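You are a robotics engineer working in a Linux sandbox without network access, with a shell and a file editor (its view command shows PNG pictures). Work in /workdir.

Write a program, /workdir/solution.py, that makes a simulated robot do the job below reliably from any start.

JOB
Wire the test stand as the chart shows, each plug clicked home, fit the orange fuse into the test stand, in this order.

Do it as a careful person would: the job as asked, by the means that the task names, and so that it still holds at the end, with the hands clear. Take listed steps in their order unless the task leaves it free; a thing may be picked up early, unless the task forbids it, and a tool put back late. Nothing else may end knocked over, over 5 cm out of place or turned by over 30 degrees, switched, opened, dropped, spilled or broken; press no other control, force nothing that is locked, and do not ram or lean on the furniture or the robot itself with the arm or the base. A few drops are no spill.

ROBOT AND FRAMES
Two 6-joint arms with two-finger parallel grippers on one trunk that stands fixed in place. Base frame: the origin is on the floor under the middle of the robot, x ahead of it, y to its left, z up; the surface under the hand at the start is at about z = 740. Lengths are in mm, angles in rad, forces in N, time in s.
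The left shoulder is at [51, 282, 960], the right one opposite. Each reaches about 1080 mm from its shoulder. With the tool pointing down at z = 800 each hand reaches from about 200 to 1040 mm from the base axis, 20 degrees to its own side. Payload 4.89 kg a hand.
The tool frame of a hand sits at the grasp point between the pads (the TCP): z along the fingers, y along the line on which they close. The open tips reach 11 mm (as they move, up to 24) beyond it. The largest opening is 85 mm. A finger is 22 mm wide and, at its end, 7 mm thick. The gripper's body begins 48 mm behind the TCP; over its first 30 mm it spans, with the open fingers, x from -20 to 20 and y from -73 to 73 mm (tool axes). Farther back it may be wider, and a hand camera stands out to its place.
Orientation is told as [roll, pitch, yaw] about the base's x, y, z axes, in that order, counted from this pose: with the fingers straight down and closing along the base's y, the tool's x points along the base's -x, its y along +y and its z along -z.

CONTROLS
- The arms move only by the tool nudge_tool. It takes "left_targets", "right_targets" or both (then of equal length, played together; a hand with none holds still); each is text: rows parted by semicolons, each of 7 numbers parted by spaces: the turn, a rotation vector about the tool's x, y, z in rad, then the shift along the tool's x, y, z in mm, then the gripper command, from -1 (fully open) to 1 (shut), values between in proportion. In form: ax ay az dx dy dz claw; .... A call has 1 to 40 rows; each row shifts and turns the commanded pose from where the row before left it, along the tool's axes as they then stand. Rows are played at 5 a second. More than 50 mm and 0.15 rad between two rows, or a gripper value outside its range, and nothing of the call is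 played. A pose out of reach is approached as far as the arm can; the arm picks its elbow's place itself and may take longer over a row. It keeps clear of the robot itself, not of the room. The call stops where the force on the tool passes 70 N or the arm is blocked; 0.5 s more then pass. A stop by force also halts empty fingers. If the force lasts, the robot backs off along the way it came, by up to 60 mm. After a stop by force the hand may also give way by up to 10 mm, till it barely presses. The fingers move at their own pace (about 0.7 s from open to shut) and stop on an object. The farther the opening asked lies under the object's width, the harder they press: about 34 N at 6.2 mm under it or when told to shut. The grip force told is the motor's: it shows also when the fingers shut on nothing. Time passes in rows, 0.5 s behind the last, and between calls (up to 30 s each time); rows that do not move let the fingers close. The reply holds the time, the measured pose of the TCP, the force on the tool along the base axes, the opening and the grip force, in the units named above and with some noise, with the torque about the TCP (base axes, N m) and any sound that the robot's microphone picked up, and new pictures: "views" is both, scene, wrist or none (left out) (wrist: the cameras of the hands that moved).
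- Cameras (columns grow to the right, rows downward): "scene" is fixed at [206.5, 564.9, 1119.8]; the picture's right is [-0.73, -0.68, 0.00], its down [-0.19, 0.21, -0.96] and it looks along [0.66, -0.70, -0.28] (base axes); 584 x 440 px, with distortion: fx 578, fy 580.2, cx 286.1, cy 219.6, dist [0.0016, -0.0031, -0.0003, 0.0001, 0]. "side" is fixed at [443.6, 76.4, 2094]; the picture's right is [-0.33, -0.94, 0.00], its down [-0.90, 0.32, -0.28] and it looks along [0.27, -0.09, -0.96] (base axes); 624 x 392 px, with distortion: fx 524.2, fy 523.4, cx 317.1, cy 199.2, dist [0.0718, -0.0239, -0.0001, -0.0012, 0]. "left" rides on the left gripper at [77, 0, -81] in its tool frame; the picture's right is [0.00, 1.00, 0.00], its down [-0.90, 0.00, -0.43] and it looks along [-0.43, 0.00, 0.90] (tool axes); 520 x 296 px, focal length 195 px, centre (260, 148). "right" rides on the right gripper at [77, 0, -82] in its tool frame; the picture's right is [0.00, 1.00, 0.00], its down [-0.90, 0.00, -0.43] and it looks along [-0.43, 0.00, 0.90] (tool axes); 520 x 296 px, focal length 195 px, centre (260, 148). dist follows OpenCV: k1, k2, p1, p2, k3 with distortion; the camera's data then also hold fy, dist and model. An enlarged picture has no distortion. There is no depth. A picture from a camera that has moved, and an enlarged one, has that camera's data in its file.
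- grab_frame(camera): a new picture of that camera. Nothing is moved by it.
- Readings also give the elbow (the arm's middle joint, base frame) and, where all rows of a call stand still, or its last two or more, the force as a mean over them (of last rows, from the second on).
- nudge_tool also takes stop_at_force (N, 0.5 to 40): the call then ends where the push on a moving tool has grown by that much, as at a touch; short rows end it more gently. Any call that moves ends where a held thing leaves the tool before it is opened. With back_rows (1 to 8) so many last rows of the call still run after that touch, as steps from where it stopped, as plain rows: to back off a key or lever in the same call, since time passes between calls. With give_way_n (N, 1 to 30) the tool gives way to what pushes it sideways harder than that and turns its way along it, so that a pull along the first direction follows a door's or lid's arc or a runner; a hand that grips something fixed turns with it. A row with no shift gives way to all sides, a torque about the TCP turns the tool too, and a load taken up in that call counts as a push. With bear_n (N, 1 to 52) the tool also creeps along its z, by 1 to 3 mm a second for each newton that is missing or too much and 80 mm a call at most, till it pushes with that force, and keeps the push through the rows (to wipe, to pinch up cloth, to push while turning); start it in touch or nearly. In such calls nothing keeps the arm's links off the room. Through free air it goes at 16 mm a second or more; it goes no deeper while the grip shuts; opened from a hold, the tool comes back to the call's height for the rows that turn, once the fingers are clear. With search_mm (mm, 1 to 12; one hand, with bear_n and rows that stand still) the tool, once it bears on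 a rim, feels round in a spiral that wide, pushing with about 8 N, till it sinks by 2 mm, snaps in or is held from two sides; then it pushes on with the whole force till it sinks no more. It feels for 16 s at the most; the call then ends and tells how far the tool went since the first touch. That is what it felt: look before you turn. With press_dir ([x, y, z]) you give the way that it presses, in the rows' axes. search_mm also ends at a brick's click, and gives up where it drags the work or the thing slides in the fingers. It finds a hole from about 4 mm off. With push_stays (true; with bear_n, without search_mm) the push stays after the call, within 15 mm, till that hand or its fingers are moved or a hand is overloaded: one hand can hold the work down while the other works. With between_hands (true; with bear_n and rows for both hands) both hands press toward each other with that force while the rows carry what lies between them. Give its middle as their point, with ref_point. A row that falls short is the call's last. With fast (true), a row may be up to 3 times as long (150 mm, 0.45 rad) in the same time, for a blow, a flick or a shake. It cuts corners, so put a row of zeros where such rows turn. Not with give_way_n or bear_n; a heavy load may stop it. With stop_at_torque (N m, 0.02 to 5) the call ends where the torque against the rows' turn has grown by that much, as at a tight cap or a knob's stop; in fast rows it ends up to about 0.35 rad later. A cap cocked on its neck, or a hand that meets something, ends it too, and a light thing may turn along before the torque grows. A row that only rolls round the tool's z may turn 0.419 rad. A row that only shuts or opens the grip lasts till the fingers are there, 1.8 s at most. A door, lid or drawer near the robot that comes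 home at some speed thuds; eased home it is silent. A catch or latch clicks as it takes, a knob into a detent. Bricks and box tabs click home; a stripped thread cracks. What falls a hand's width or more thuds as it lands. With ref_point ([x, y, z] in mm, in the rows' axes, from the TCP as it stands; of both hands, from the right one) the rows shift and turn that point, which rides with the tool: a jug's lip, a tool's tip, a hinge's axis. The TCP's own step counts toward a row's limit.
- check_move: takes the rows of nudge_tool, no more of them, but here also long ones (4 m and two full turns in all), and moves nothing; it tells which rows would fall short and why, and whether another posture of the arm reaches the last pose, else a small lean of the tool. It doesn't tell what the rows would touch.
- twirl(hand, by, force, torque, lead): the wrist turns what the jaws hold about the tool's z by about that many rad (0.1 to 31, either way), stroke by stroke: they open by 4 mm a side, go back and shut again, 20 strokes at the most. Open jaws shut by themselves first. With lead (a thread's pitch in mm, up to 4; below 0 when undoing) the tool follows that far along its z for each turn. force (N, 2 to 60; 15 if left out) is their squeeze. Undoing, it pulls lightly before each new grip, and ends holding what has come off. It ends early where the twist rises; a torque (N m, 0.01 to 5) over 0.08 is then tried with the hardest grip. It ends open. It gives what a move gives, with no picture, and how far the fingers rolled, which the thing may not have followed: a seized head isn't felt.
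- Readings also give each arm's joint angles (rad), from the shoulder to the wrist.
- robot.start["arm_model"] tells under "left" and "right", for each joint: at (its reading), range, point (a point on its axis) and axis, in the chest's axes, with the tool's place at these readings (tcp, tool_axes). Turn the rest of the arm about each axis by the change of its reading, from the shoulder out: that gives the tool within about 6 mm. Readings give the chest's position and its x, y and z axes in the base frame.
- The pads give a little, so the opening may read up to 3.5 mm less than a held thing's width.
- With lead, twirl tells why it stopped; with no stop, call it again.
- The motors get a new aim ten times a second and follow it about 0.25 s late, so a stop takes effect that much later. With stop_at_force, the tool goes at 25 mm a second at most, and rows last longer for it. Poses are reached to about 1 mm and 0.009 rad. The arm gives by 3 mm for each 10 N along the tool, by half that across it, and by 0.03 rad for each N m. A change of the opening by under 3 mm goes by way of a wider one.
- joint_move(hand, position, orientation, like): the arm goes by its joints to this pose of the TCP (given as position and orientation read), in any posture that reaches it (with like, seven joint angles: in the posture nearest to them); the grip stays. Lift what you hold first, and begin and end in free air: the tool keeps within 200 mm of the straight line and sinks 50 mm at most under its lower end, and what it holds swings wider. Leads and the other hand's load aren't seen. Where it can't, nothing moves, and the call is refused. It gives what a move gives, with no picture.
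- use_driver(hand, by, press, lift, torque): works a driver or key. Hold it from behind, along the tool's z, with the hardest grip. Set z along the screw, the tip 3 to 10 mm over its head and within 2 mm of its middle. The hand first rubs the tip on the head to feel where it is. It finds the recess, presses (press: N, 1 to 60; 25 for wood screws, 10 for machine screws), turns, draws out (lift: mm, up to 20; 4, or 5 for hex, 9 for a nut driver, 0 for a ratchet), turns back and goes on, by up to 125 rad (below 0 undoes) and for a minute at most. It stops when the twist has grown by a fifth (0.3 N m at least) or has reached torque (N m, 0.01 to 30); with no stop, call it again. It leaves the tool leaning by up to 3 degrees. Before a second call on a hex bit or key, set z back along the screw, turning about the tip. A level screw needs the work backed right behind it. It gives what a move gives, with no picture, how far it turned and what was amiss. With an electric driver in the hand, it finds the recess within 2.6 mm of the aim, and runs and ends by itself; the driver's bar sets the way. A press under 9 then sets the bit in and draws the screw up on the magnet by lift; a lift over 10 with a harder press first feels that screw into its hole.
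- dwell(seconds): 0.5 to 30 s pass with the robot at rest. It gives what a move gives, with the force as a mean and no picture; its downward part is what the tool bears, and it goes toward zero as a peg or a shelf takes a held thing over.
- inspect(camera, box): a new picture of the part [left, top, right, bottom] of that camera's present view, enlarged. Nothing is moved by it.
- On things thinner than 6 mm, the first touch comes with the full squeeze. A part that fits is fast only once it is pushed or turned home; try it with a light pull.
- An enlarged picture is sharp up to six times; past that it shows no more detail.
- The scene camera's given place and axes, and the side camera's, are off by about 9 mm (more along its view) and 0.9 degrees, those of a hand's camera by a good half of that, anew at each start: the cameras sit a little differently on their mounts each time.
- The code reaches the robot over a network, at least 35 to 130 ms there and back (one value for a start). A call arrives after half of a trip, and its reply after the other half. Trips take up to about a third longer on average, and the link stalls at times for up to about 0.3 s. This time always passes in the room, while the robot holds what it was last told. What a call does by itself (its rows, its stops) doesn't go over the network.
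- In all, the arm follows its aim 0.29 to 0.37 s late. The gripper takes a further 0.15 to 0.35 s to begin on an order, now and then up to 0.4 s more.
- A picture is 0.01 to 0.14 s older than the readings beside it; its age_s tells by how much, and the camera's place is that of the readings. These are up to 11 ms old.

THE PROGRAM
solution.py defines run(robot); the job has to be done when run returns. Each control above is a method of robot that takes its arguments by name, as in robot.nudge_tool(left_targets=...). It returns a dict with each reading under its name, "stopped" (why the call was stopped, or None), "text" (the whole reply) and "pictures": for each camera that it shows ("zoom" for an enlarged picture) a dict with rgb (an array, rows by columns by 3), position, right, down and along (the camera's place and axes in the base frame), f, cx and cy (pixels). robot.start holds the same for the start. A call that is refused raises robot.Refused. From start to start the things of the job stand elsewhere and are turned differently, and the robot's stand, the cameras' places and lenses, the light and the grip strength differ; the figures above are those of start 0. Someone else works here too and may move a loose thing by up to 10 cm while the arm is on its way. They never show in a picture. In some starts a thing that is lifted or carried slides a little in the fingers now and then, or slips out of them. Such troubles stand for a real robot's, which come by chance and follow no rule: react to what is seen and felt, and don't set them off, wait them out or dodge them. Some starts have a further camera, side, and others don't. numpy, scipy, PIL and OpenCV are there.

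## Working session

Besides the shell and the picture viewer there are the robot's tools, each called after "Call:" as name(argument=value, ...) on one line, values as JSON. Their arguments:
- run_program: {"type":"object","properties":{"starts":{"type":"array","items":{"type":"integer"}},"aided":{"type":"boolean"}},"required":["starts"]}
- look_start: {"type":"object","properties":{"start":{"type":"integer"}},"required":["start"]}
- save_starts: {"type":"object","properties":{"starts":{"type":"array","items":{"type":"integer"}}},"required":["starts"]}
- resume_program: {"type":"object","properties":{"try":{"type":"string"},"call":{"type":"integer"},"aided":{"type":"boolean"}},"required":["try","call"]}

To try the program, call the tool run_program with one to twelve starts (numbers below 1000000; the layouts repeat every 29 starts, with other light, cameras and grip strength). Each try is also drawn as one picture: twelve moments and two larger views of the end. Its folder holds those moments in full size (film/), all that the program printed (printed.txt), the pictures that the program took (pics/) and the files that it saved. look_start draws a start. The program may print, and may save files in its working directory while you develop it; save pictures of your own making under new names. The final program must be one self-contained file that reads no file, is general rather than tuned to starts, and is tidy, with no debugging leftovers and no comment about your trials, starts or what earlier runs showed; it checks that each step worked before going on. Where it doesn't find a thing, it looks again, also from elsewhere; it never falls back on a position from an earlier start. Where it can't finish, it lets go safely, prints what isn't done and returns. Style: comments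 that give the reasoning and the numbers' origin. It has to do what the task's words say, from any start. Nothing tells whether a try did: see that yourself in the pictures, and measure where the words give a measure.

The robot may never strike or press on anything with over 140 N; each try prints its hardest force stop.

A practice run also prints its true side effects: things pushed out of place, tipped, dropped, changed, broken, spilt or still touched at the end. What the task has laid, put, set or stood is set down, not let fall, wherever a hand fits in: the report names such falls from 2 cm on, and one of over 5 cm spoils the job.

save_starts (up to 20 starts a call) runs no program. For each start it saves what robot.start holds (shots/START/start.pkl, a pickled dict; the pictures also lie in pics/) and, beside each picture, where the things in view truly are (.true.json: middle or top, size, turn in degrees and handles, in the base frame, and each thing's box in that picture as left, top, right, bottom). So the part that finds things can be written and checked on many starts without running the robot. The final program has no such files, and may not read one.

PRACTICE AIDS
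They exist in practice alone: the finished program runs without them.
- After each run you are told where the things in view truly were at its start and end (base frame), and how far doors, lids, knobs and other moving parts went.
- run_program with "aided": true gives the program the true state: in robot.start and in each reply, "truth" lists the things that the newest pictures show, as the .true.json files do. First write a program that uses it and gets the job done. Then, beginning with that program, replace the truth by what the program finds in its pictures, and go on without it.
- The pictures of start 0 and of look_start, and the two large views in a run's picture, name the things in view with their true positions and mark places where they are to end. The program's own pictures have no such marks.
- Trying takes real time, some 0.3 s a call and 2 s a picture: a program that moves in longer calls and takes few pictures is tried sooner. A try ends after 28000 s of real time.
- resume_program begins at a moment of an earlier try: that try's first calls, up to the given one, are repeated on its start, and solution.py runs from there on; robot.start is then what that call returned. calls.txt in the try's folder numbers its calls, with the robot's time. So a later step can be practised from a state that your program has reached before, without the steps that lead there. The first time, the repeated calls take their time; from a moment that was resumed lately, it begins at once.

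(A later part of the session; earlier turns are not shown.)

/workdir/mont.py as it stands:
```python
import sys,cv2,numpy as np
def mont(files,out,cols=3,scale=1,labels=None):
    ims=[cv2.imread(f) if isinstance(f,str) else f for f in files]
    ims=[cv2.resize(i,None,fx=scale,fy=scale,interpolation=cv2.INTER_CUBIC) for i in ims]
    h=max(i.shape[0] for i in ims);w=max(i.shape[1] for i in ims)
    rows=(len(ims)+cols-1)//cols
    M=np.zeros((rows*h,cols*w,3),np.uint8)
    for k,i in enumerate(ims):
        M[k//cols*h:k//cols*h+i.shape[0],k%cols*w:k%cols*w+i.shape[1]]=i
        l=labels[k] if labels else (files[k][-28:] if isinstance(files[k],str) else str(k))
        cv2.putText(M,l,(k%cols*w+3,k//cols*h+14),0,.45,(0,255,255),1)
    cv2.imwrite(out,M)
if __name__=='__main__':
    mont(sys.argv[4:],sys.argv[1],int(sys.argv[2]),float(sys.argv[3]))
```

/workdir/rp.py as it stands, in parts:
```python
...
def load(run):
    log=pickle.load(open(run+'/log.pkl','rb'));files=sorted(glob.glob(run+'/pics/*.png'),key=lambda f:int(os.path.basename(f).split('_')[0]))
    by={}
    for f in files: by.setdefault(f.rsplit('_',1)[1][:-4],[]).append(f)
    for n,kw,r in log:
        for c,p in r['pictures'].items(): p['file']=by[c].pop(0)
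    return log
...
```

Call:
run_program(starts=[1,6,16,19,0,8,9,23,25,20], aided=true)

```text
start 1: the program ran to its end; ended at 1074 s after 484 calls; force stops 0; side effects: none; picture: runs/013_start1/film.png
truly, at the start (base frame, mm): red patch lead middle [806.0, -51.0, 743.0]; red patch plug middle [760.0, 47.0, 746.0], turned -164.0 degrees; red patch plug middle [798.0, 59.0, 746.0], turned -161.0 degrees; blue patch lead middle [796.0, 168.0, 743.0]; blue patch plug middle [768.0, 275.0, 746.0], turned 6.0 degrees; blue patch plug middle [808.0, 278.0, 746.0], turned -177.0 degrees; yellow patch lead middle [796.0, -405.0, 743.0]; yellow patch plug middle [762.0, -301.0, 746.0], turned 166.0 degrees; yellow patch plug middle [801.0, -296.0, 746.0], turned 180.0 degrees; test stand middle [896.0, -35.0, 790.0], turned -91.0 degrees; orange fuse middle [859.0, 344.0, 745.0], turned 125.0 degrees
truly, at the end (base frame, mm): red patch lead middle [659.0, 74.0, 731.0]; red patch plug middle [822.0, 127.0, 781.0], turned -80.0 degrees; red patch plug middle [588.0, 51.0, 590.0], turned 88.0 degrees; blue patch lead middle [796.0, 168.0, 743.0]; blue patch plug middle [768.0, 275.0, 746.0], turned 6.0 degrees; blue patch plug middle [808.0, 278.0, 746.0], turned -177.0 degrees; yellow patch lead middle [796.0, -405.0, 743.0]; yellow patch plug middle [762.0, -301.0, 746.0], turned 166.0 degrees; yellow patch plug middle [801.0, -296.0, 746.0], turned 180.0 degrees; test stand middle [895.0, -33.0, 790.0], turned -91.0 degrees; orange fuse middle [731.0, 463.0, 745.0], turned 90.0 degrees; fuse board middle [957.0, 314.0, 748.0], turned -89.0 degrees
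Setback: the red plug is no longer where it was seen.
Setback: the red plug is no longer where it was seen.
Setback: no view in reach.
Setback: no view in reach.
Setback: no view in reach.
Setback: no view in reach.
Setback: no view in reach.
Setback: no view in reach.
Setback: no view in reach.
Not done: a step kept failing.
real 1597 cpu 123

start 6: the program ran to its end; ended at 661 s after 319 calls; force stops 0; side effects: none; picture: runs/013_start6/film.png
truly, at the start (base frame, mm): red patch lead middle [817.0, -199.0, 743.0]; red patch plug middle [755.0, -110.0, 746.0], turned -155.0 degrees; red patch plug middle [791.0, -93.0, 746.0], turned 26.0 degrees; blue patch lead middle [762.0, 146.0, 743.0]; blue patch plug middle [763.0, 257.0, 746.0], turned -5.0 degrees; blue patch plug middle [802.0, 250.0, 746.0], turned 167.0 degrees; yellow patch lead middle [817.0, -403.0, 743.0]; yellow patch plug middle [757.0, -312.0, 746.0], turned 25.0 degrees; yellow patch plug middle [795.0, -297.0, 746.0], turned -160.0 degrees; test stand middle [921.0, -77.0, 790.0], turned -90.0 degrees; orange fuse middle [859.0, 195.0, 745.0], turned 143.0 degrees
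truly, at the end (base frame, mm): red patch lead middle [745.0, 5.0, 761.0]; red patch plug middle [845.0, 82.0, 781.0], turned 79.0 degrees; red patch plug middle [846.0, -71.0, 782.0], turned 86.0 degrees; blue patch lead middle [764.0, -74.0, 774.0]; blue patch plug middle [848.0, -15.0, 782.0], turned 91.0 degrees; blue patch plug middle [848.0, -113.0, 782.0], turned 104.0 degrees; yellow patch lead middle [742.0, -183.0, 763.0]; yellow patch plug middle [846.0, -155.0, 782.0], turned -64.0 degrees; yellow patch plug middle [846.0, -215.0, 782.0], turned 89.0 degrees; test stand middle [920.0, -77.0, 790.0], turned -90.0 degrees; fuse board middle [898.0, 254.0, 748.0], turned -114.0 degrees; orange fuse middle [745.0, 411.0, 745.0], turned 91.0 degrees
Setback: the blue plug did not go home.
Setback: the orange fuse did not go home.
Not done: the test stand was not found.
real 1269 cpu 41

start 16: the program ran to its end; ended at 562 s after 285 calls; force stops 0; side effects: none; picture: runs/013_start16/film.png
truly, at the start (base frame, mm): red patch lead middle [737.0, -130.0, 743.0]; red patch plug middle [723.0, -22.0, 746.0], turned 172.0 degrees; red patch plug middle [763.0, -24.0, 746.0], turned 1.0 degrees; blue patch lead middle [831.0, 178.0, 743.0]; blue patch plug middle [745.0, 248.0, 746.0], turned -141.0 degrees; blue patch plug middle [776.0, 273.0, 746.0], turned -146.0 degrees; yellow patch lead middle [765.0, -441.0, 743.0]; yellow patch plug middle [739.0, -335.0, 746.0], turned 161.0 degrees; yellow patch plug middle [779.0, -333.0, 746.0], turned 175.0 degrees; test stand middle [889.0, -97.0, 790.0], turned -92.0 degrees; orange fuse middle [717.0, 309.0, 745.0], turned 84.0 degrees
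truly, at the end (base frame, mm): red patch lead middle [715.0, -10.0, 761.0]; red patch plug middle [817.0, 65.0, 782.0], turned 43.0 degrees; red patch plug middle [813.0, -89.0, 782.0], turned 84.0 degrees; blue patch lead middle [710.0, -91.0, 763.0]; blue patch plug middle [817.0, -33.0, 782.0], turned -91.0 degrees; blue patch plug middle [815.0, -131.0, 782.0], turned -90.0 degrees; yellow patch lead middle [707.0, -198.0, 763.0]; yellow patch plug middle [812.0, -173.0, 782.0], turned 85.0 degrees; yellow patch plug middle [811.0, -233.0, 782.0], turned 89.0 degrees; test stand middle [888.0, -96.0, 790.0], turned -91.0 degrees
real 1056 cpu 35

start 19: the program ran to its end; ended at 688 s after 351 calls; force stops 0; side effects: none; picture: runs/013_start19/film.png
truly, at the start (base frame, mm): red patch lead middle [829.0, -101.0, 743.0]; red patch plug middle [772.0, -9.0, 746.0], turned -160.0 degrees; red patch plug middle [808.0, 7.0, 746.0], turned -155.0 degrees; blue patch lead middle [710.0, 104.0, 743.0]; blue patch plug middle [709.0, 215.0, 746.0], turned -4.0 degrees; blue patch plug middle [748.0, 208.0, 746.0], turned 168.0 degrees; yellow patch lead middle [776.0, -390.0, 743.0]; yellow patch plug middle [776.0, -281.0, 746.0], turned 147.0 degrees; yellow patch plug middle [816.0, -289.0, 746.0], turned 161.0 degrees; test stand middle [913.0, -131.0, 790.0], turned -88.0 degrees; orange fuse middle [717.0, -13.0, 745.0], turned 81.0 degrees
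truly, at the end (base frame, mm): red patch lead middle [787.0, -53.0, 763.0]; red patch plug middle [829.0, 25.0, 782.0], turned 93.0 degrees; red patch plug middle [838.0, -129.0, 782.0], turned 93.0 degrees; blue patch lead middle [735.0, -128.0, 762.0]; blue patch plug middle [837.0, -73.0, 782.0], turned -87.0 degrees; blue patch plug middle [843.0, -171.0, 782.0], turned -82.0 degrees; yellow patch lead middle [741.0, -246.0, 763.0]; yellow patch plug middle [843.0, -213.0, 782.0], turned 107.0 degrees; yellow patch plug middle [847.0, -273.0, 782.0], turned 87.0 degrees; test stand middle [913.0, -131.0, 790.0], turned -87.0 degrees
Setback: the red plug did not go home.
real 1265 cpu 47

start 0: the program ran to its end; ended at 505 s after 259 calls; force stops 0; side effects: none; picture: runs/013_start0/film.png
truly, at the start (base frame, mm): red patch lead middle [750.0, -165.0, 743.0]; red patch plug middle [764.0, -57.0, 746.0], turned 158.0 degrees; red patch plug middle [802.0, -69.0, 746.0], turned -13.0 degrees; blue patch lead middle [791.0, 89.0, 743.0]; blue patch plug middle [747.0, 190.0, 746.0], turned 18.0 degrees; blue patch plug middle [786.0, 199.0, 746.0], turned -169.0 degrees; yellow patch lead middle [817.0, -361.0, 743.0]; yellow patch plug middle [765.0, -266.0, 746.0], turned 180.0 degrees; yellow patch plug middle [803.0, -253.0, 746.0], turned -171.0 degrees; test stand middle [916.0, -76.0, 790.0], turned -90.0 degrees; orange fuse middle [863.0, 244.0, 753.0], turned 174.0 degrees; fuse board middle [868.0, 284.0, 748.0], turned -87.0 degrees
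truly, at the end (base frame, mm): red patch lead middle [740.0, 7.0, 762.0]; red patch plug middle [841.0, 83.0, 782.0], turned 80.0 degrees; red patch plug middle [841.0, -70.0, 782.0], turned 85.0 degrees; blue patch lead middle [817.0, -47.0, 770.0]; blue patch plug middle [844.0, -14.0, 782.0], turned -89.0 degrees; blue patch plug middle [844.0, -112.0, 782.0], turned -37.0 degrees; yellow patch lead middle [738.0, -182.0, 763.0]; yellow patch plug middle [842.0, -154.0, 782.0], turned -101.0 degrees; yellow patch plug middle [842.0, -214.0, 782.0], turned 89.0 degrees; test stand middle [916.0, -76.0, 790.0], turned -90.0 degrees
real 885 cpu 34

start 8: the program ran to its end; ended at 318 s after 152 calls; force stops 0; side effects: none; picture: runs/013_start8/film.png
truly, at the start (base frame, mm): red patch lead middle [828.0, -196.0, 743.0]; red patch plug middle [801.0, -90.0, 746.0], turned 179.0 degrees; red patch plug middle [841.0, -88.0, 746.0], turned 8.0 degrees; blue patch lead middle [811.0, 92.0, 743.0]; blue patch plug middle [792.0, 201.0, 746.0], turned 0.0 degrees; blue patch plug middle [832.0, 201.0, 746.0], turned 179.0 degrees; yellow patch lead middle [788.0, -454.0, 743.0]; yellow patch plug middle [785.0, -346.0, 746.0], turned 149.0 degrees; yellow patch plug middle [824.0, -352.0, 746.0], turned 163.0 degrees; test stand middle [942.0, -141.0, 790.0], turned -92.0 degrees; orange fuse middle [817.0, 170.0, 749.0], turned 28.0 degrees
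truly, at the end (base frame, mm): red patch lead middle [828.0, -196.0, 743.0]; red patch plug middle [801.0, -90.0, 746.0], turned 179.0 degrees; red patch plug middle [841.0, -88.0, 746.0], turned 8.0 degrees; blue patch lead middle [810.0, 92.0, 743.0]; blue patch plug middle [787.0, 202.0, 747.0], turned 0.0 degrees; blue patch plug middle [832.0, 201.0, 746.0], turned 179.0 degrees; yellow patch lead middle [788.0, -454.0, 743.0]; yellow patch plug middle [785.0, -346.0, 746.0], turned 149.0 degrees; yellow patch plug middle [824.0, -352.0, 746.0], turned 163.0 degrees; test stand middle [942.0, -141.0, 790.0], turned -92.0 degrees; orange fuse middle [806.0, 163.0, 745.0], turned 11.0 degrees; fuse board middle [916.0, 207.0, 748.0], turned -70.0 degrees; wiring chart middle [1187.0, -100.0, 873.0], turned -82.0 degrees
Setback: the fingers did not close on the orange fuse alone.
Setback: the fingers have no room round the orange fuse.
Setback: the fingers have no room round the orange fuse.
Setback: the fingers have no room round the orange fuse.
Setback: the fingers have no room round the orange fuse.
Setback: the fingers have no room round the orange fuse.
Setback: the fingers have no room round the orange fuse.
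Not done: a step kept failing.
real 428 cpu 47

start 9: the program ran to its end; ended at 711 s after 361 calls; force stops 0; side effects: none; picture: runs/013_start9/film.png
truly, at the start (base frame, mm): red patch lead middle [779.0, -125.0, 743.0]; red patch plug middle [717.0, -36.0, 746.0], turned 25.0 degrees; red patch plug middle [754.0, -20.0, 746.0], turned -156.0 degrees; blue patch lead middle [819.0, 186.0, 744.0]; blue patch plug middle [746.0, 270.0, 746.0], turned 32.0 degrees; blue patch plug middle [780.0, 290.0, 747.0], turned -132.0 degrees; yellow patch lead middle [757.0, -417.0, 743.0]; yellow patch plug middle [748.0, -308.0, 746.0], turned 151.0 degrees; yellow patch plug middle [788.0, -313.0, 746.0], turned 166.0 degrees; test stand middle [907.0, -93.0, 790.0], turned -92.0 degrees; orange fuse middle [709.0, 289.0, 745.0], turned 80.0 degrees; fuse board middle [877.0, 224.0, 750.0], turned -86.0 degrees
truly, at the end (base frame, mm): red patch lead middle [777.0, -39.0, 765.0]; red patch plug middle [831.0, -83.0, 782.0], turned -88.0 degrees; red patch plug middle [835.0, 70.0, 782.0], turned -84.0 degrees; blue patch lead middle [732.0, -95.0, 763.0]; blue patch plug middle [835.0, -27.0, 782.0], turned -92.0 degrees; blue patch plug middle [832.0, -125.0, 782.0], turned -90.0 degrees; yellow patch lead middle [723.0, -192.0, 763.0]; yellow patch plug middle [828.0, -167.0, 782.0], turned -86.0 degrees; yellow patch plug middle [826.0, -227.0, 782.0], turned 91.0 degrees; test stand middle [905.0, -92.0, 790.0], turned -92.0 degrees
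Setback: the blue lead caught on something.
Setback: the blue plug did not go home.
Setback: the blue plug did not go home.
real 1348 cpu 44

start 23: the program ran to its end; ended at 646 s after 321 calls; force stops 0; side effects: none; picture: runs/013_start23/film.png
truly, at the start (base frame, mm): red patch lead middle [780.0, -47.0, 743.0]; red patch plug middle [735.0, 52.0, 746.0], turned 14.0 degrees; red patch plug middle [774.0, 62.0, 747.0], turned -159.0 degrees; blue patch lead middle [778.0, 112.0, 743.0]; blue patch plug middle [735.0, 214.0, 746.0], turned -178.0 degrees; blue patch plug middle [774.0, 223.0, 746.0], turned -168.0 degrees; yellow patch lead middle [828.0, -353.0, 743.0]; yellow patch plug middle [750.0, -278.0, 746.0], turned 38.0 degrees; yellow patch plug middle [783.0, -255.0, 746.0], turned -146.0 degrees; test stand middle [904.0, -76.0, 790.0], turned -88.0 degrees; fuse board middle [866.0, 252.0, 748.0], turned -94.0 degrees; orange fuse middle [910.0, 201.0, 750.0], turned 147.0 degrees
truly, at the end (base frame, mm): red patch lead middle [707.0, 57.0, 754.0]; red patch plug middle [824.0, 81.0, 782.0], turned -125.0 degrees; red patch plug middle [795.0, 53.0, 747.0], turned 117.0 degrees; blue patch lead middle [778.0, 112.0, 743.0]; blue patch plug middle [735.0, 214.0, 747.0], turned -171.0 degrees; blue patch plug middle [774.0, 223.0, 747.0], turned -169.0 degrees; yellow patch lead middle [828.0, -353.0, 743.0]; yellow patch plug middle [750.0, -278.0, 746.0], turned 38.0 degrees; yellow patch plug middle [783.0, -255.0, 746.0], turned -146.0 degrees; test stand middle [904.0, -76.0, 790.0], turned -88.0 degrees; orange fuse middle [910.0, 201.0, 750.0], turned 147.0 degrees; wiring chart middle [1119.0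, -32.0, 873.0], turned -87.0 degrees; fuse board middle [866.0, 252.0, 748.0], turned -94.0 degrees
Setback: the fingers have no room round the red plug.
Setback: the fingers have no room round the red plug.
Setback: the fingers have no room round the red plug.
Setback: the fingers have no room round the red plug.
Setback: the fingers have no room round the red plug.
Setback: the fingers have no room round the red plug.
Setback: the fingers have no room round the red plug.
Not done: a step kept failing.
real 952 cpu 110

start 25: the program ran to its end; ended at 336 s after 153 calls; force stops 0; side effects: none; picture: runs/013_start25/film.png
truly, at the start (base frame, mm): red patch lead middle [796.0, -49.0, 743.0]; red patch plug middle [731.0, 42.0, 746.0], turned 26.0 degrees; red patch plug middle [792.0, 62.0, 746.0], turned -166.0 degrees; blue patch lead middle [767.0, 140.0, 744.0]; blue patch plug middle [754.0, 252.0, 746.0], turned -1.0 degrees; blue patch plug middle [794.0, 249.0, 746.0], turned 176.0 degrees; yellow patch lead middle [765.0, -341.0, 743.0]; yellow patch plug middle [762.0, -233.0, 746.0], turned 149.0 degrees; yellow patch plug middle [801.0, -239.0, 746.0], turned 163.0 degrees; test stand middle [904.0, -82.0, 790.0], turned -89.0 degrees; orange fuse middle [814.0, 76.0, 745.0], turned -40.0 degrees; fuse board middle [875.0, 311.0, 748.0], turned -85.0 degrees
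truly, at the end (base frame, mm): red patch lead middle [796.0, -49.0, 743.0]; red patch plug middle [731.0, 42.0, 746.0], turned 26.0 degrees; red patch plug middle [792.0, 62.0, 746.0], turned -166.0 degrees; blue patch lead middle [767.0, 140.0, 744.0]; blue patch plug middle [754.0, 252.0, 746.0], turned -1.0 degrees; blue patch plug middle [794.0, 249.0, 746.0], turned 176.0 degrees; yellow patch lead middle [765.0, -341.0, 743.0]; yellow patch plug middle [762.0, -233.0, 746.0], turned 149.0 degrees; yellow patch plug middle [801.0, -239.0, 746.0], turned 163.0 degrees; test stand middle [904.0, -82.0, 790.0], turned -89.0 degrees; orange fuse middle [814.0, 76.0, 745.0], turned -40.0 degrees; wiring chart middle [1111.0, 17.0, 873.0], turned -96.0 degrees; fuse board middle [875.0, 311.0, 748.0], turned -85.0 degrees
Setback: the fingers have no room round the orange fuse.
Setback: the fingers have no room round the orange fuse.
Setback: the fingers have no room round the orange fuse.
Setback: the fingers have no room round the orange fuse.
Setback: the fingers have no room round the orange fuse.
Setback: the fingers have no room round the orange fuse.
Setback: the fingers have no room round the orange fuse.
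Not done: a step kept failing.
real 459 cpu 55

start 20: the program ran to its end; ended at 669 s after 328 calls; force stops 0; side effects: none; picture: runs/013_start20/film.png
truly, at the start (base frame, mm): red patch lead middle [704.0, -211.0, 743.0]; red patch plug middle [746.0, -111.0, 746.0], turned 142.0 degrees; red patch plug middle [780.0, -133.0, 746.0], turned -29.0 degrees; blue patch lead middle [712.0, 125.0, 743.0]; blue patch plug middle [737.0, 233.0, 746.0], turned -18.0 degrees; blue patch plug middle [774.0, 217.0, 746.0], turned 155.0 degrees; yellow patch lead middle [743.0, -432.0, 743.0]; yellow patch plug middle [722.0, -325.0, 746.0], turned 158.0 degrees; yellow patch plug middle [762.0, -325.0, 746.0], turned 173.0 degrees; test stand middle [893.0, -82.0, 790.0], turned -86.0 degrees; fuse board middle [865.0, 227.0, 748.0], turned -97.0 degrees
truly, at the end (base frame, mm): red patch lead middle [713.0, -13.0, 762.0]; red patch plug middle [808.0, 73.0, 782.0], turned 91.0 degrees; red patch plug middle [818.0, -80.0, 782.0], turned 91.0 degrees; blue patch lead middle [718.0, -69.0, 763.0]; blue patch plug middle [817.0, -24.0, 782.0], turned 94.0 degrees; blue patch plug middle [823.0, -122.0, 782.0], turned 96.0 degrees; yellow patch lead middle [721.0, -199.0, 763.0]; yellow patch plug middle [823.0, -164.0, 782.0], turned -87.0 degrees; yellow patch plug middle [827.0, -224.0, 782.0], turned 94.0 degrees; test stand middle [893.0, -82.0, 790.0], turned -86.0 degrees; fuse board middle [865.0, 227.0, 748.0], turned -97.0 degrees; orange fuse middle [942.0, 212.0, 745.0], turned -87.0 degrees; wiring chart middle [1131.0, -54.0, 873.0], turned -100.0 degrees
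Setback: the fingers have no room round the orange fuse.
Setback: the fingers have no room round the orange fuse.
Setback: the fingers have no room round the orange fuse.
Setback: the fingers have no room round the orange fuse.
Setback: the fingers have no room round the orange fuse.
Setback: the fingers have no room round the orange fuse.
Setback: the fingers have no room round the orange fuse.
Not done: a step kept failing.
real 1095 cpu 67
```

```bash
cd /workdir && cut -c1-170 runs/013_start0/debug.txt | grep -v "^hover\|^down\|^options\|^hold" | tail -42; echo; grep -v "^hover\|^down\|^options\|^examine" runs/013_start6/debug.txt | cut -c1-170 | grep -B9 -A2 SETBACK
```

```text
plan right 5.5 [ 0. 20.  0.] [-8.25  0.   20.92] 26
grip 12.8 [ 0.  -0.3  0.3]
ready [-12.79  -0.1   -0.09] [ 0.5 -0.6 -0.2] False ['heard: snap']
pushed [-0.55  0.84 -0.06] [-8.1   0.44  0.5 ] False ['heard: snap']
track left 5 [-0.16  1.7  -0.17]
examine blue plug (([-69. , 274.8,   6.5]), ([102.8,   0. ,  -0. ])) 0.92 [-0.2  0.4  0.7]
plan left 5.6 [ 0. 15.  0.] [-6.24  0.   20.64] 26
grip 12.7 [ 0.4  0.1 -0.1]
ready [-17.08  -0.25   0.09] [0.5 0.8 0.2] False []
pushed [ 0.85 -0.89 -0.26] [-9.2   0.12  0.1 ] False ['heard: snap']
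track right 4 [ 0.27 -1.5   0.18]
examine blue plug (([-215.3,  137.9,    6.5]), ([152.4,   0. ,   0. ])) 0.9 [ 0.9 -0.5 -0.3]
plan right 6.0 [ 0. 15.  0.] [-6.24  0.   20.64] 26
grip 12.7 [ 0.1 -0.4 -0.5]
ready [-17.28   0.61  -0.48] [-0.2  0.4 -0.5] False ['heard: snap']
pushed [-0.62  0.9   0.53] [-0.41 -1.1   1.9 ] True ['heard: snap']
track right 2 [-0.14 -0.05 -0.03]
examine yellow plug (([ -91.6, -187.6,    6.5]), ([107.5,   0. ,  -0. ])) 0.9 [ 0.3 -0.7  0.7]
plan right 5.0 [ 0. 15.  0.] [-6.24  0.   20.64] 22
grip 12.9 [-0.7 -0.4 -1.6]
ready [-13.54  -0.56  -0.62] [ 0.3  0.4 -0.3] False ['heard: snap']
pushed [-0.83  0.76 -0.14] [-0.6  0.   1.3] True ['heard: snap']
track right 1 [-0.19  0.01 -0.01]
examine yellow plug (([ -26.7, -149.6,    6.5]), ([ 0.1, -0. ,  0. ])) 0.93 [ 0.5 -0.5 -0.3]
plan right 6.0 [ 0. 15.  0.] [-6.24  0.   20.64] 26
grip 12.5 [-0.1  0.6  0. ]
ready [-13.38  -0.05   0.2 ] [ 1.1  0.4 -0.1] False ['heard: snap']
pushed [ 0.08  0.71 -0.22] [-3.2   0.61  1.1 ] True ['heard: snap']
track left 2 [-0.61  1.73 -0.13]
examine orange fuse (([-113.1,  495.1,    4.8]), ([-179.9,    1.6,    0. ])) 0.73 [ 0.3  0.9 -0.1]
plan left 6.0 [180. -42.   0.] [-12.53   0.    20.91] 44
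grip 29.9 [-0.1 -0.4 -0.6]
ready [-9.03 -0.66 -0.17] [-0.5 -0.2  0.4] False ['heard: snap']
pushed [-3.48  0.73 -0.52] [-10.1  -0.4   1.3] False []
pushed [ 0.8   0.85 -0.33] [-17.4  -0.5   1.4] False ['heard: snap']
gap red plug [-0.06 -0.51  0.  ] 0.88 [-0.5  1.4  0.3]
gap red plug [-0.16 -1.38  0.  ] 0.75 [-0.3 -0.4  0.3]
gap blue plug [ 0.64 -1.58  0.  ] 0.76 [-0.6 -0.6  0.3]
gap blue plug [ 0.73 -1.66  0.  ] 0.88 [-0.3 -0.7  0.3]
gap yellow plug [ 1.17 -2.1   0.  ] 0.83 [ 0.2 -1.2  0.3]
gap yellow plug [ 0.84 -1.67  0.  ] 0.82 [ 0.  -0.7  0.3]
gap orange fuse [-0.43  0.    0.  ] 1.0 [-0.3  1.1  1.1]

ready [-16.91   0.37  -0.8 ] [0.7 0.9 0.3] False []
pushed [-2.03  0.78 -0.27] [ 0.2  0.3 -0.5] True ['heard: snap']
track left 4 [ 0.06 -0.05  0.05]
plan left 6.0 [ 0. 15.  0.] [-6.24  0.   20.64] 26
grip 12.9 [ 1.3 -0.5  0. ]
hold grip 12.9 [ 0.3 -1.2 -0.8]
hold before 12.9 [-0.4 -0.1 -0.2]
ready [-17.33  -0.79  -0.06] [-0.3  0.3  0.1] False ['heard: snap']
pushed [-14.79  -1.06   0.02] [-1.3   0.11  0.3 ] True []
SETBACK the blue plug did not go home
track left 4 [-0.11  0.12  0.  ]
plan left 5.1 [ 0. 15.  0.] [-8.74  0.   20.64] 26
--
ready [-13.07  -0.34  -0.91] [-0.  -0.4 -0.5] False ['heard: snap']
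pushed [ 0.47 -0.33  0.15] [-13.    -1.16   0.9 ] False ['heard: snap']
track left 2 [ 1.01 -0.94  0.11]
plan left 5.4 [180. -42.   0.] [-12.53   0.    20.91] 44
grip 29.8 [0.2 0.1 0.4]
hold grip 29.8 [ 0.2 -0.2 -0.6]
hold before 29.8 [-1.8  0.4  0.8]
ready [-9.75  0.14  0.41] [-0.1  0.5  0.6] False ['heard: snap']
pushed [-7.42 -0.39 -0.75] [-1.9 -0.4 -0.4] True []
SETBACK the orange fuse did not go home
```

View /workdir/runs/013_start0/film.png

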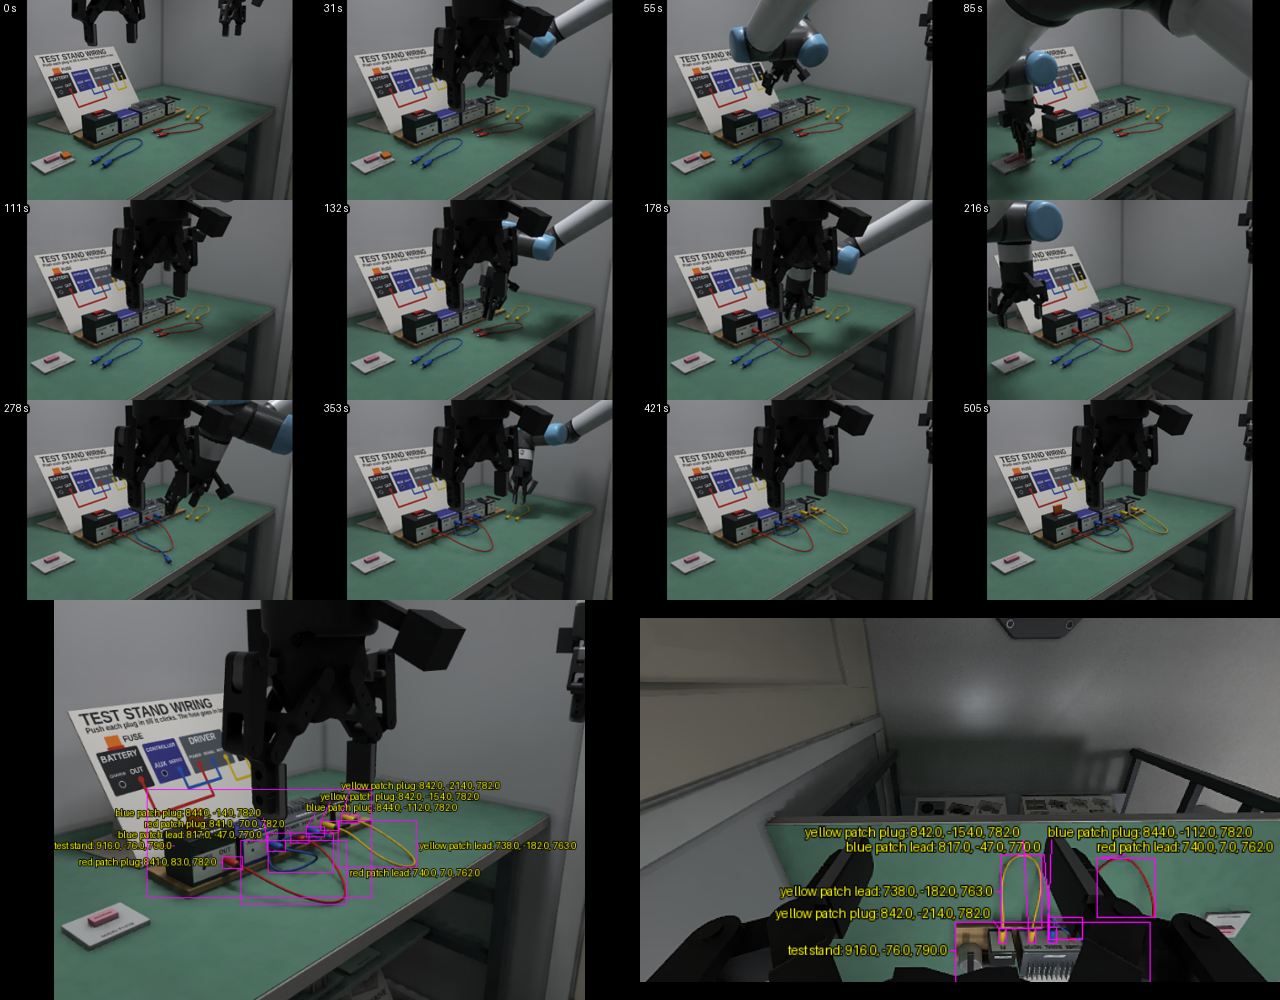

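View /workdir/runs/013_start1/film.png

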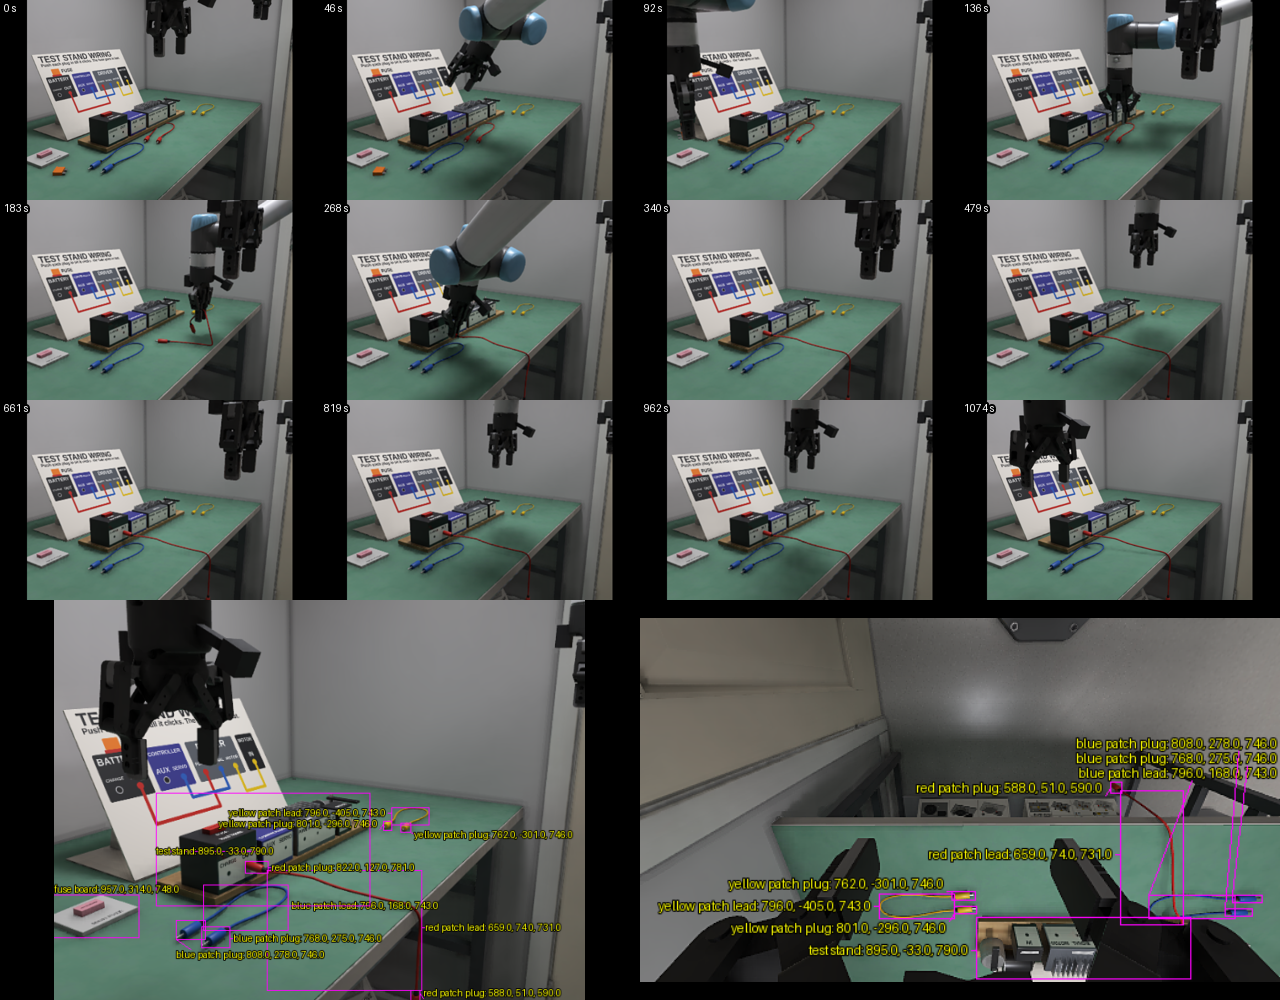

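```bash
cd /workdir && for s in 1 16 19; do echo == $s; grep -v "^hover\|^down\|^hold" runs/013_start$s/debug.txt | cut -c1-170 | grep -B4 -A8 "^front"; done; cat t8.py; cat rp.py
```

```text
== 1
aside left 6.0 [ 0. -0.  0.] 42.0 (([-110.1,  495. ,    4.8]), ([-180. ,    1.6,    0. ]))
grip 29.9 [ 0.1  0.5 -0.8]
examine red plug (([-76.8,  78.3,   6.5]), ([109.5,   0. ,   0. ])) 0.87 [-0.3 -1.1  0.9]
grip 12.7 [ 0.8 -0.1  0.4]
front (([-91.3,  77.2,  64.2]), ([-128.6,   -0.1, -179.7])) [-0.4 -0.8 -0.3] stopped in row 14 (right hand): the force on the tool changed by as much as was asked; the co
lifted 20 [ 0.29 -0.78  2.75] [  3.4   3.4 -20.5] 75.0
drawn (([-189. ,   81.2,  219.9]), ([-179.9,    0. ,  179.9])) [ 0.2 -0.6 -0.7] None
options [('POWER', (([-18.8, 256.6,   6.5]), ([-178.6,    0. ,    0. ]))), ('OUT', (([-187.3,  192.4,    6.5]), ([-168.6,    0. ,    0. ])))]
track left 5 [-2.12  0.43  0.68]
SETBACK the red plug is no longer where it was seen
options [('POWER', (([-13.3, 225.3,   6.5]), ([70.7,  0. ,  0. ]))), ('OUT', (([-217.9,  113.6,    6.5]), ([30.7,  0. ,  0. ])))]
track right 5 [ 1.35 -1.42  0.17]
SETBACK the red plug is no longer where it was seen
== 16
ready [-13.4    0.79  -0.51] [ 0.42 -0.69 -0.9 ] False ['heard: snap']
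pushed [ 0.17  0.61 -0.42] [-9.06  1.96  1.4 ] False ['heard: snap']
examine blue plug (([-93. , 341.8,   6.5]), ([130.5,   0. ,   0. ])) 0.94 [-1.4 -0.1  0.8]
grip 12.7 [0.4 0.  0.3]
front (([-92.9, 342.4,  38.4]), ([-49.3,  -0.1, 180. ])) [ 0.9 -1.4 -0.9] stopped in row 3 (left hand): the force on the tool changed by as much as was asked; the command
lifted 20 [-0.71 -0.65  3.35] [  0.7  -2.2 -20.1] 74.7
drawn (([-188.6,  352.9,  218.6]), ([179.6,   0.1, 179.7])) [0.3 0.  0.3] None
options [('SIGNAL', (([-102.9,  413.2,    6.5]), ([11.5,  0. ,  0. ]))), ('SERVO', (([-173.1,  457.3,    6.5]), ([1.5, 0. , 0. ])))]
track left 5 [-2.35  1.26  0.23]
examine blue plug (([-98.9, 412.9,   6.5]), ([13.3,  0. , -0. ])) 0.93 [-1.6  0.5 -0.2]
plan left 6.0 [ 0. 15.  0.] [-6.24  0.   20.64] 26
grip 12.6 [-0.3  0.3  0.2]
ready [-17.5    0.81   0.1 ] [-0.1 -0.2  0.4] False []
== 19
grip 30.1 [-0.4  1.2 -0.3]
examine red plug (([-38.2, 144.5,   6.5]), ([112.4,   0. ,  -0. ])) 0.95 [ 0.6 -0.   1.1]
examine red plug (([-75.2, 129.1,   6.5]), ([112.4,   0. ,   0. ])) 0.92 [ 0.2 -0.9  1.1]
grip 12.8 [-0.2 -0.7  0.2]
front (([-85.7, 127.9,  60.3]), ([-105.4,   -0.1,  180. ])) [ 0.6 -0.5 -0.3] stopped in row 11 (right hand): the force on the tool changed by as much as was asked; the co
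lifted 20 [-0.76  1.48  4.26] [  3.6   2.  -15.5] 74.9
drawn (([-190.5,  133.6,  220.1]), ([-179.7,    0. , -179.9])) [-0.2  0.2  0.7] None
options [('POWER', (([-76.5, 144.7,   6.5]), ([67.7,  0. ,  0. ]))), ('OUT', (([-120.4,   46.3,    6.5]), ([-112.3,    0. ,    0. ])))]
track right 7 [-0.78 -0.1   0.73]
examine red plug (([-74.1, 145.9,   6.5]), ([61.5,  0. ,  0. ])) 0.94 [ 0.2 -0.2  0.1]
plan right 6.0 [ 0. 15.  0.] [-6.24  0.   20.64] 26
grip 12.8 [-0.6  0.4  0.2]
ready [-12.5   -1.12   0.92] [-0.7  -0.06  0.7 ] False []
from rp import *
RUN=sys.argv[1];want=[int(a) for a in sys.argv[2:]]
src=open(RUN+'/solution.py').read();exec(src[:src.index('import pickle, time')])
def debug(*a):pass
R=Replay(RUN);J=Job(R);E=[]
_ob=obstacles
def obstacles(views,solids,middle,table):
    E.append(dict(views=views,solids=solids,middle=middle,table=table));return _ob(views,solids,middle,table)
_ex=Job.examine
def ex(s,hand,thing,rough):
    f,l=_ex(s,hand,thing,rough);E[-1].update(frame=f,loose=l,name=thing.name,stand=s.stand,hand=hand.name,socket=getattr(thing,'socket',None));return f,l
Job.examine=ex
try:J.do()
except (End,GiveUp) as e:print('end',e)
ims=[]
for i in want:
    e=E[i];v=e['views'][0];ims.append(np.clip(v.rgb[...,::-1]*1.3,0,255).astype(np.uint8))
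    im=np.zeros((296,520,3),np.uint8);P=e['loose']-e['frame'][:3,3]*(1,1,0)-UP*e['table'];P=P[np.argsort(P[:,2])]
    col=cv2.applyColorMap((P[:,2]*4.2).astype(np.uint8),cv2.COLORMAP_JET)[:,0]
    for p,c in zip(P,col): cv2.circle(im,(int(260+2*p[1]),int(148+2*p[0])),1,c.tolist(),-1)
    for p in to_world(e['frame'],Plug.shape)-e['frame'][:3,3]: cv2.circle(im,(int(260+2*p[1]),int(148+2*p[0])),0,(255,255,255),-1)
    ims.append(im)
mont(ims,'v/m.png',4,.9,[str(i) for i in want for _ in(0,1)])
print([(i,e['name']) for i,e in enumerate(E)])
import pickle,glob,os,sys,cv2,numpy as np
from mont import mont
np.set_printoptions(precision=2,suppress=True,linewidth=170)
def source(): return ''.join(open(f).read() for f in sorted(glob.glob('/workdir/src/*.py')))
class End(BaseException): pass
def load(run):
    log=pickle.load(open(run+'/log.pkl','rb'));files=sorted(glob.glob(run+'/pics/*.png'),key=lambda f:int(os.path.basename(f).split('_')[0]))
    by={}
    for f in files: by.setdefault(f.rsplit('_',1)[1][:-4],[]).append(f)
    for n,kw,r in log:
        for c,p in r['pictures'].items(): p['file']=by[c].pop(0)
    return log
def pic(p): return dict(p,rgb=cv2.imread(p['file'])[...,::-1].copy())
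class Replay:
    class Refused(Exception):pass
    def __init__(s,run):
        s.log=load(run);s.i=0;s.start=s.fill(s.log[0][2]);s.truth=s.start.get('truth')
    def fill(s,r): return dict(r,pictures={c:pic(p) for c,p in r['pictures'].items()})
    def __getattr__(s,n):
        def f(**kw):
            s.i+=1
            if s.i>=len(s.log) or s.log[s.i][0]!=n: raise End(s.i)
            s.truth=s.log[s.i][2].get('truth',s.truth)
            return s.fill(s.log[s.i][2])
        return f
```

```bash
cd /workdir && cat ls.py; python3 ls.py runs/013_start1 20 48; grep -v "^hover\|^down\|^hold" runs/013_start1/debug.txt | cut -c1-150 | sed -n 12,24p
```

```text
from rp import *
log=load(sys.argv[1])
for i,(n,kw,r) in enumerate(log):
    if n=='inspect' and int(sys.argv[2])<=i<=int(sys.argv[3]): print(i,kw['camera'][0],round(r['pictures']['zoom']['f']/195,1),np.round(r['pictures']['zoom']['position']),os.path.basename(r['pictures']['zoom']['file']),end='; ')
20 l 2.2 [648.  99. 882.] 025_zoom.png; 22 l 2.2 [711. 176. 919.] 027_zoom.png; 24 l 2.2 [714.  60. 958.] 030_zoom.png; 26 l 2.2 [692. -31. 909.] 032_zoom.png; 28 l 2.2 [710.  34. 952.] 035_zoom.png; 30 l 1.7 [ 654.  269. 1062.] 037_zoom.png; 32 l 1.7 [ 656.  460. 1061.] 040_zoom.png; 34 l 2.4 [810. 482. 959.] 042_zoom.png; 36 l 2.4 [712. 408. 956.] 045_zoom.png; 38 l 2.4 [811. 332. 960.] 047_zoom.png; 40 l 3.5 [924. 391. 907.] 050_zoom.png; 44 l 5.0 [923. 392. 848.] 055_zoom.png; options [('POWER', (([-13.3, 225.3,   6.5]), ([70.7,  0. ,  0. ]))), ('OUT', (([-217.9,  113.6,    6.5]), ([30.7,  0. ,  0. ])))]
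track right 5 [ 1.35 -1.42  0.17]
SETBACK the red plug is no longer where it was seen
options [('OUT', (([-97.4,  65. ,   6.5]), ([-29.4,   0. ,   0. ])))]
track left 5 [-1.1   1.63 -0.16]
examine red plug (([-99.7,  66.2,  11.1]), ([-30.5,  26.4,  -0.3])) 0.81 [-1.2  1.3  0. ]
plan left 6.0 [ 0. 15.  0.] [-6.24  0.   20.64] 26
grip 13.0 [-0.3  0.1 -0.1]
ready [-12.49   0.19  -0.07] [-0.4  -0.31  0.  ] False []
pushed [-0.98 -0.87 -1.35] [-1.38 -1.42  1.3 ] True ['heard: snap']
SETBACK no view in reach
SETBACK no view in reach
SETBACK no view in reach
```

```bash
cd /workdir && cat > zs.py <<'EOF'
from rp import *
# zs.py RUN from to [minzoom maxzoom] : montage of the zoom pictures between two calls
log=load(sys.argv[1]);lo,hi=(float(sys.argv[4]),float(sys.argv[5])) if len(sys.argv)>4 else (0,99)
ims=[];lab=[]
for i,(n,kw,r) in enumerate(log):
    if n in('inspect','grab_frame') and int(sys.argv[2])<=i<=int(sys.argv[3]):
        p=list(r['pictures'].values())[0];z=p['f']/195
        if lo<=z<=hi: ims.append(cv2.resize(cv2.convertScaleAbs(cv2.imread(p['file']),alpha=1.25),(520,296)));lab.append(f"{i} {kw['camera'][0]} t{r.get('time_s',0):.0f}")
mont(ims,'v/m.png',3 if len(ims)<10 else 4,1 if len(ims)<7 else .8,lab);print(len(ims))
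EOF
python3 zs.py runs/013_start1 70 130
```

```text
22
```

View /workdir/v/m.png

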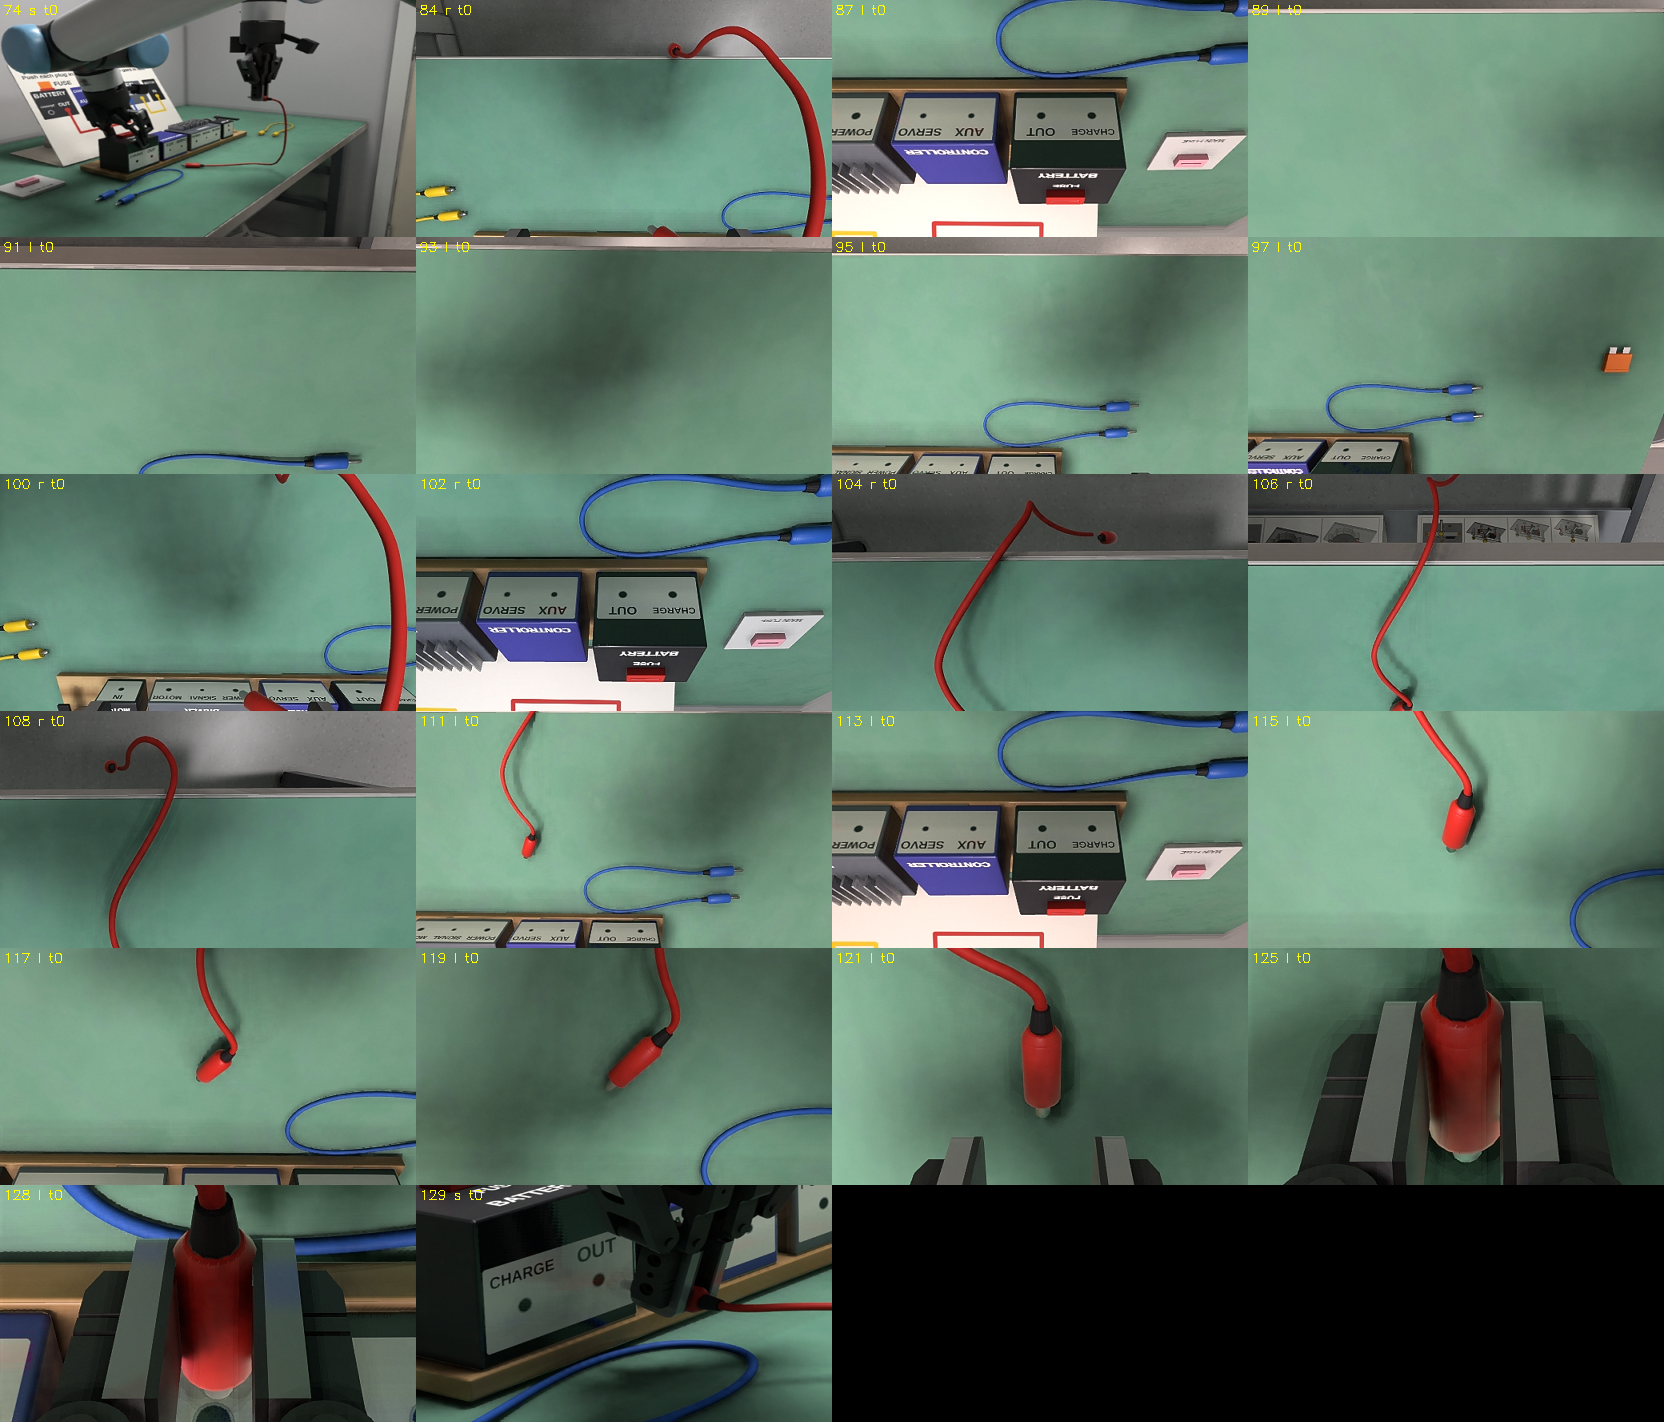

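```bash
cd /workdir && ls runs/013_start1/film; cat > cl.py <<'EOF'
from rp import *
log=load(sys.argv[1])
for i,(n,kw,r) in enumerate(log):
    if int(sys.argv[2])<=i<=int(sys.argv[3]) and n!='inspect' and 'left_position' in r:
        h='left' if 'left_targets' in kw else 'right'
        print(i,r.get('time_s'),h[0],r[h+'_position'],np.degrees(r[h+'_orientation']).round(),r[h+'_opening'],r[h+'_ft_force'],{k:v for k,v in kw.items() if 'targets' not in k},(r['stopped'] or '')[:25],[l for l in r['text'].splitlines() if l.startswith('heard')] or '')
EOF
python3 cl.py runs/013_start1 72 84; python3 -c "
import cv2,glob
f=sorted(glob.glob('runs/013_start1/film/*'));im=cv2.imread(f[4]);print(f[4],im.shape);cv2.imwrite('v/m.png',cv2.resize(cv2.convertScaleAbs(im[60:340,220:500],alpha=1.8),None,fx=3,fy=3))"
```

```text
00_0s.png
01_46s.png
02_92s.png
03_136s.png
04_183s.png
05_268s.png
06_340s.png
07_479s.png
08_661s.png
09_819s.png
10_962s.png
11_1074s.png
72 156.4 l [875.2, 152.3, 830.0] [ 0. 20. 89.] 75.0 [3.4, 3.4, -20.5] {}  
73 164.6 r [647.3, 52.6, 960.3] [ 0.  0. -1.] 12.7 [0.2, -0.6, -0.7] {'stop_at_force': 9}  
75 166.8 l [874.8, 152.8, 829.0] [ 0. 20. 89.] 75.0 [-7.6, 8.0, 8.3] {}  
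76 168.9 l [874.3, 153.0, 828.6] [ 1. 20. 89.] 85.2 [0.1, -0.2, -0.8] {}  
77 170.0 l [874.8, 149.4, 881.2] [ 0. 20. 89.] 85.2 [-0.6, 0.1, -1.0] {}  
78 173.5 l [449.8, 301.0, 1020.3] [ 0. -0. -0.] 85.2 [-0.7, -0.5, 0.6] {}  
79 177.0 r [663.5, -47.2, 791.5] [ 0.  0. -1.] 12.7 [-0.2, 0.4, 0.3] {}  
80 180.5 r [662.5, -46.6, 766.2] [ 0.  0. -1.] 12.7 [0.7, -0.3, 0.9] {'stop_at_force': 3} stopped in row 14 (right  
81 181.8 r [662.5, -46.6, 766.1] [ 0.  0. -1.] 25.2 [0.0, 0.4, 0.7] {}  
82 183.1 r [662.4, -46.8, 826.7] [-0.  0. -1.] 25.2 [0.0, -0.4, 0.1] {}  
83 185.8 r [663.8, -46.1, 980.5] [ 0. -3.  0.] 85.1 [-0.5, 0.2, -0.3] {}  
runs/013_start1/film/04_183s.png (400, 640, 3)
```

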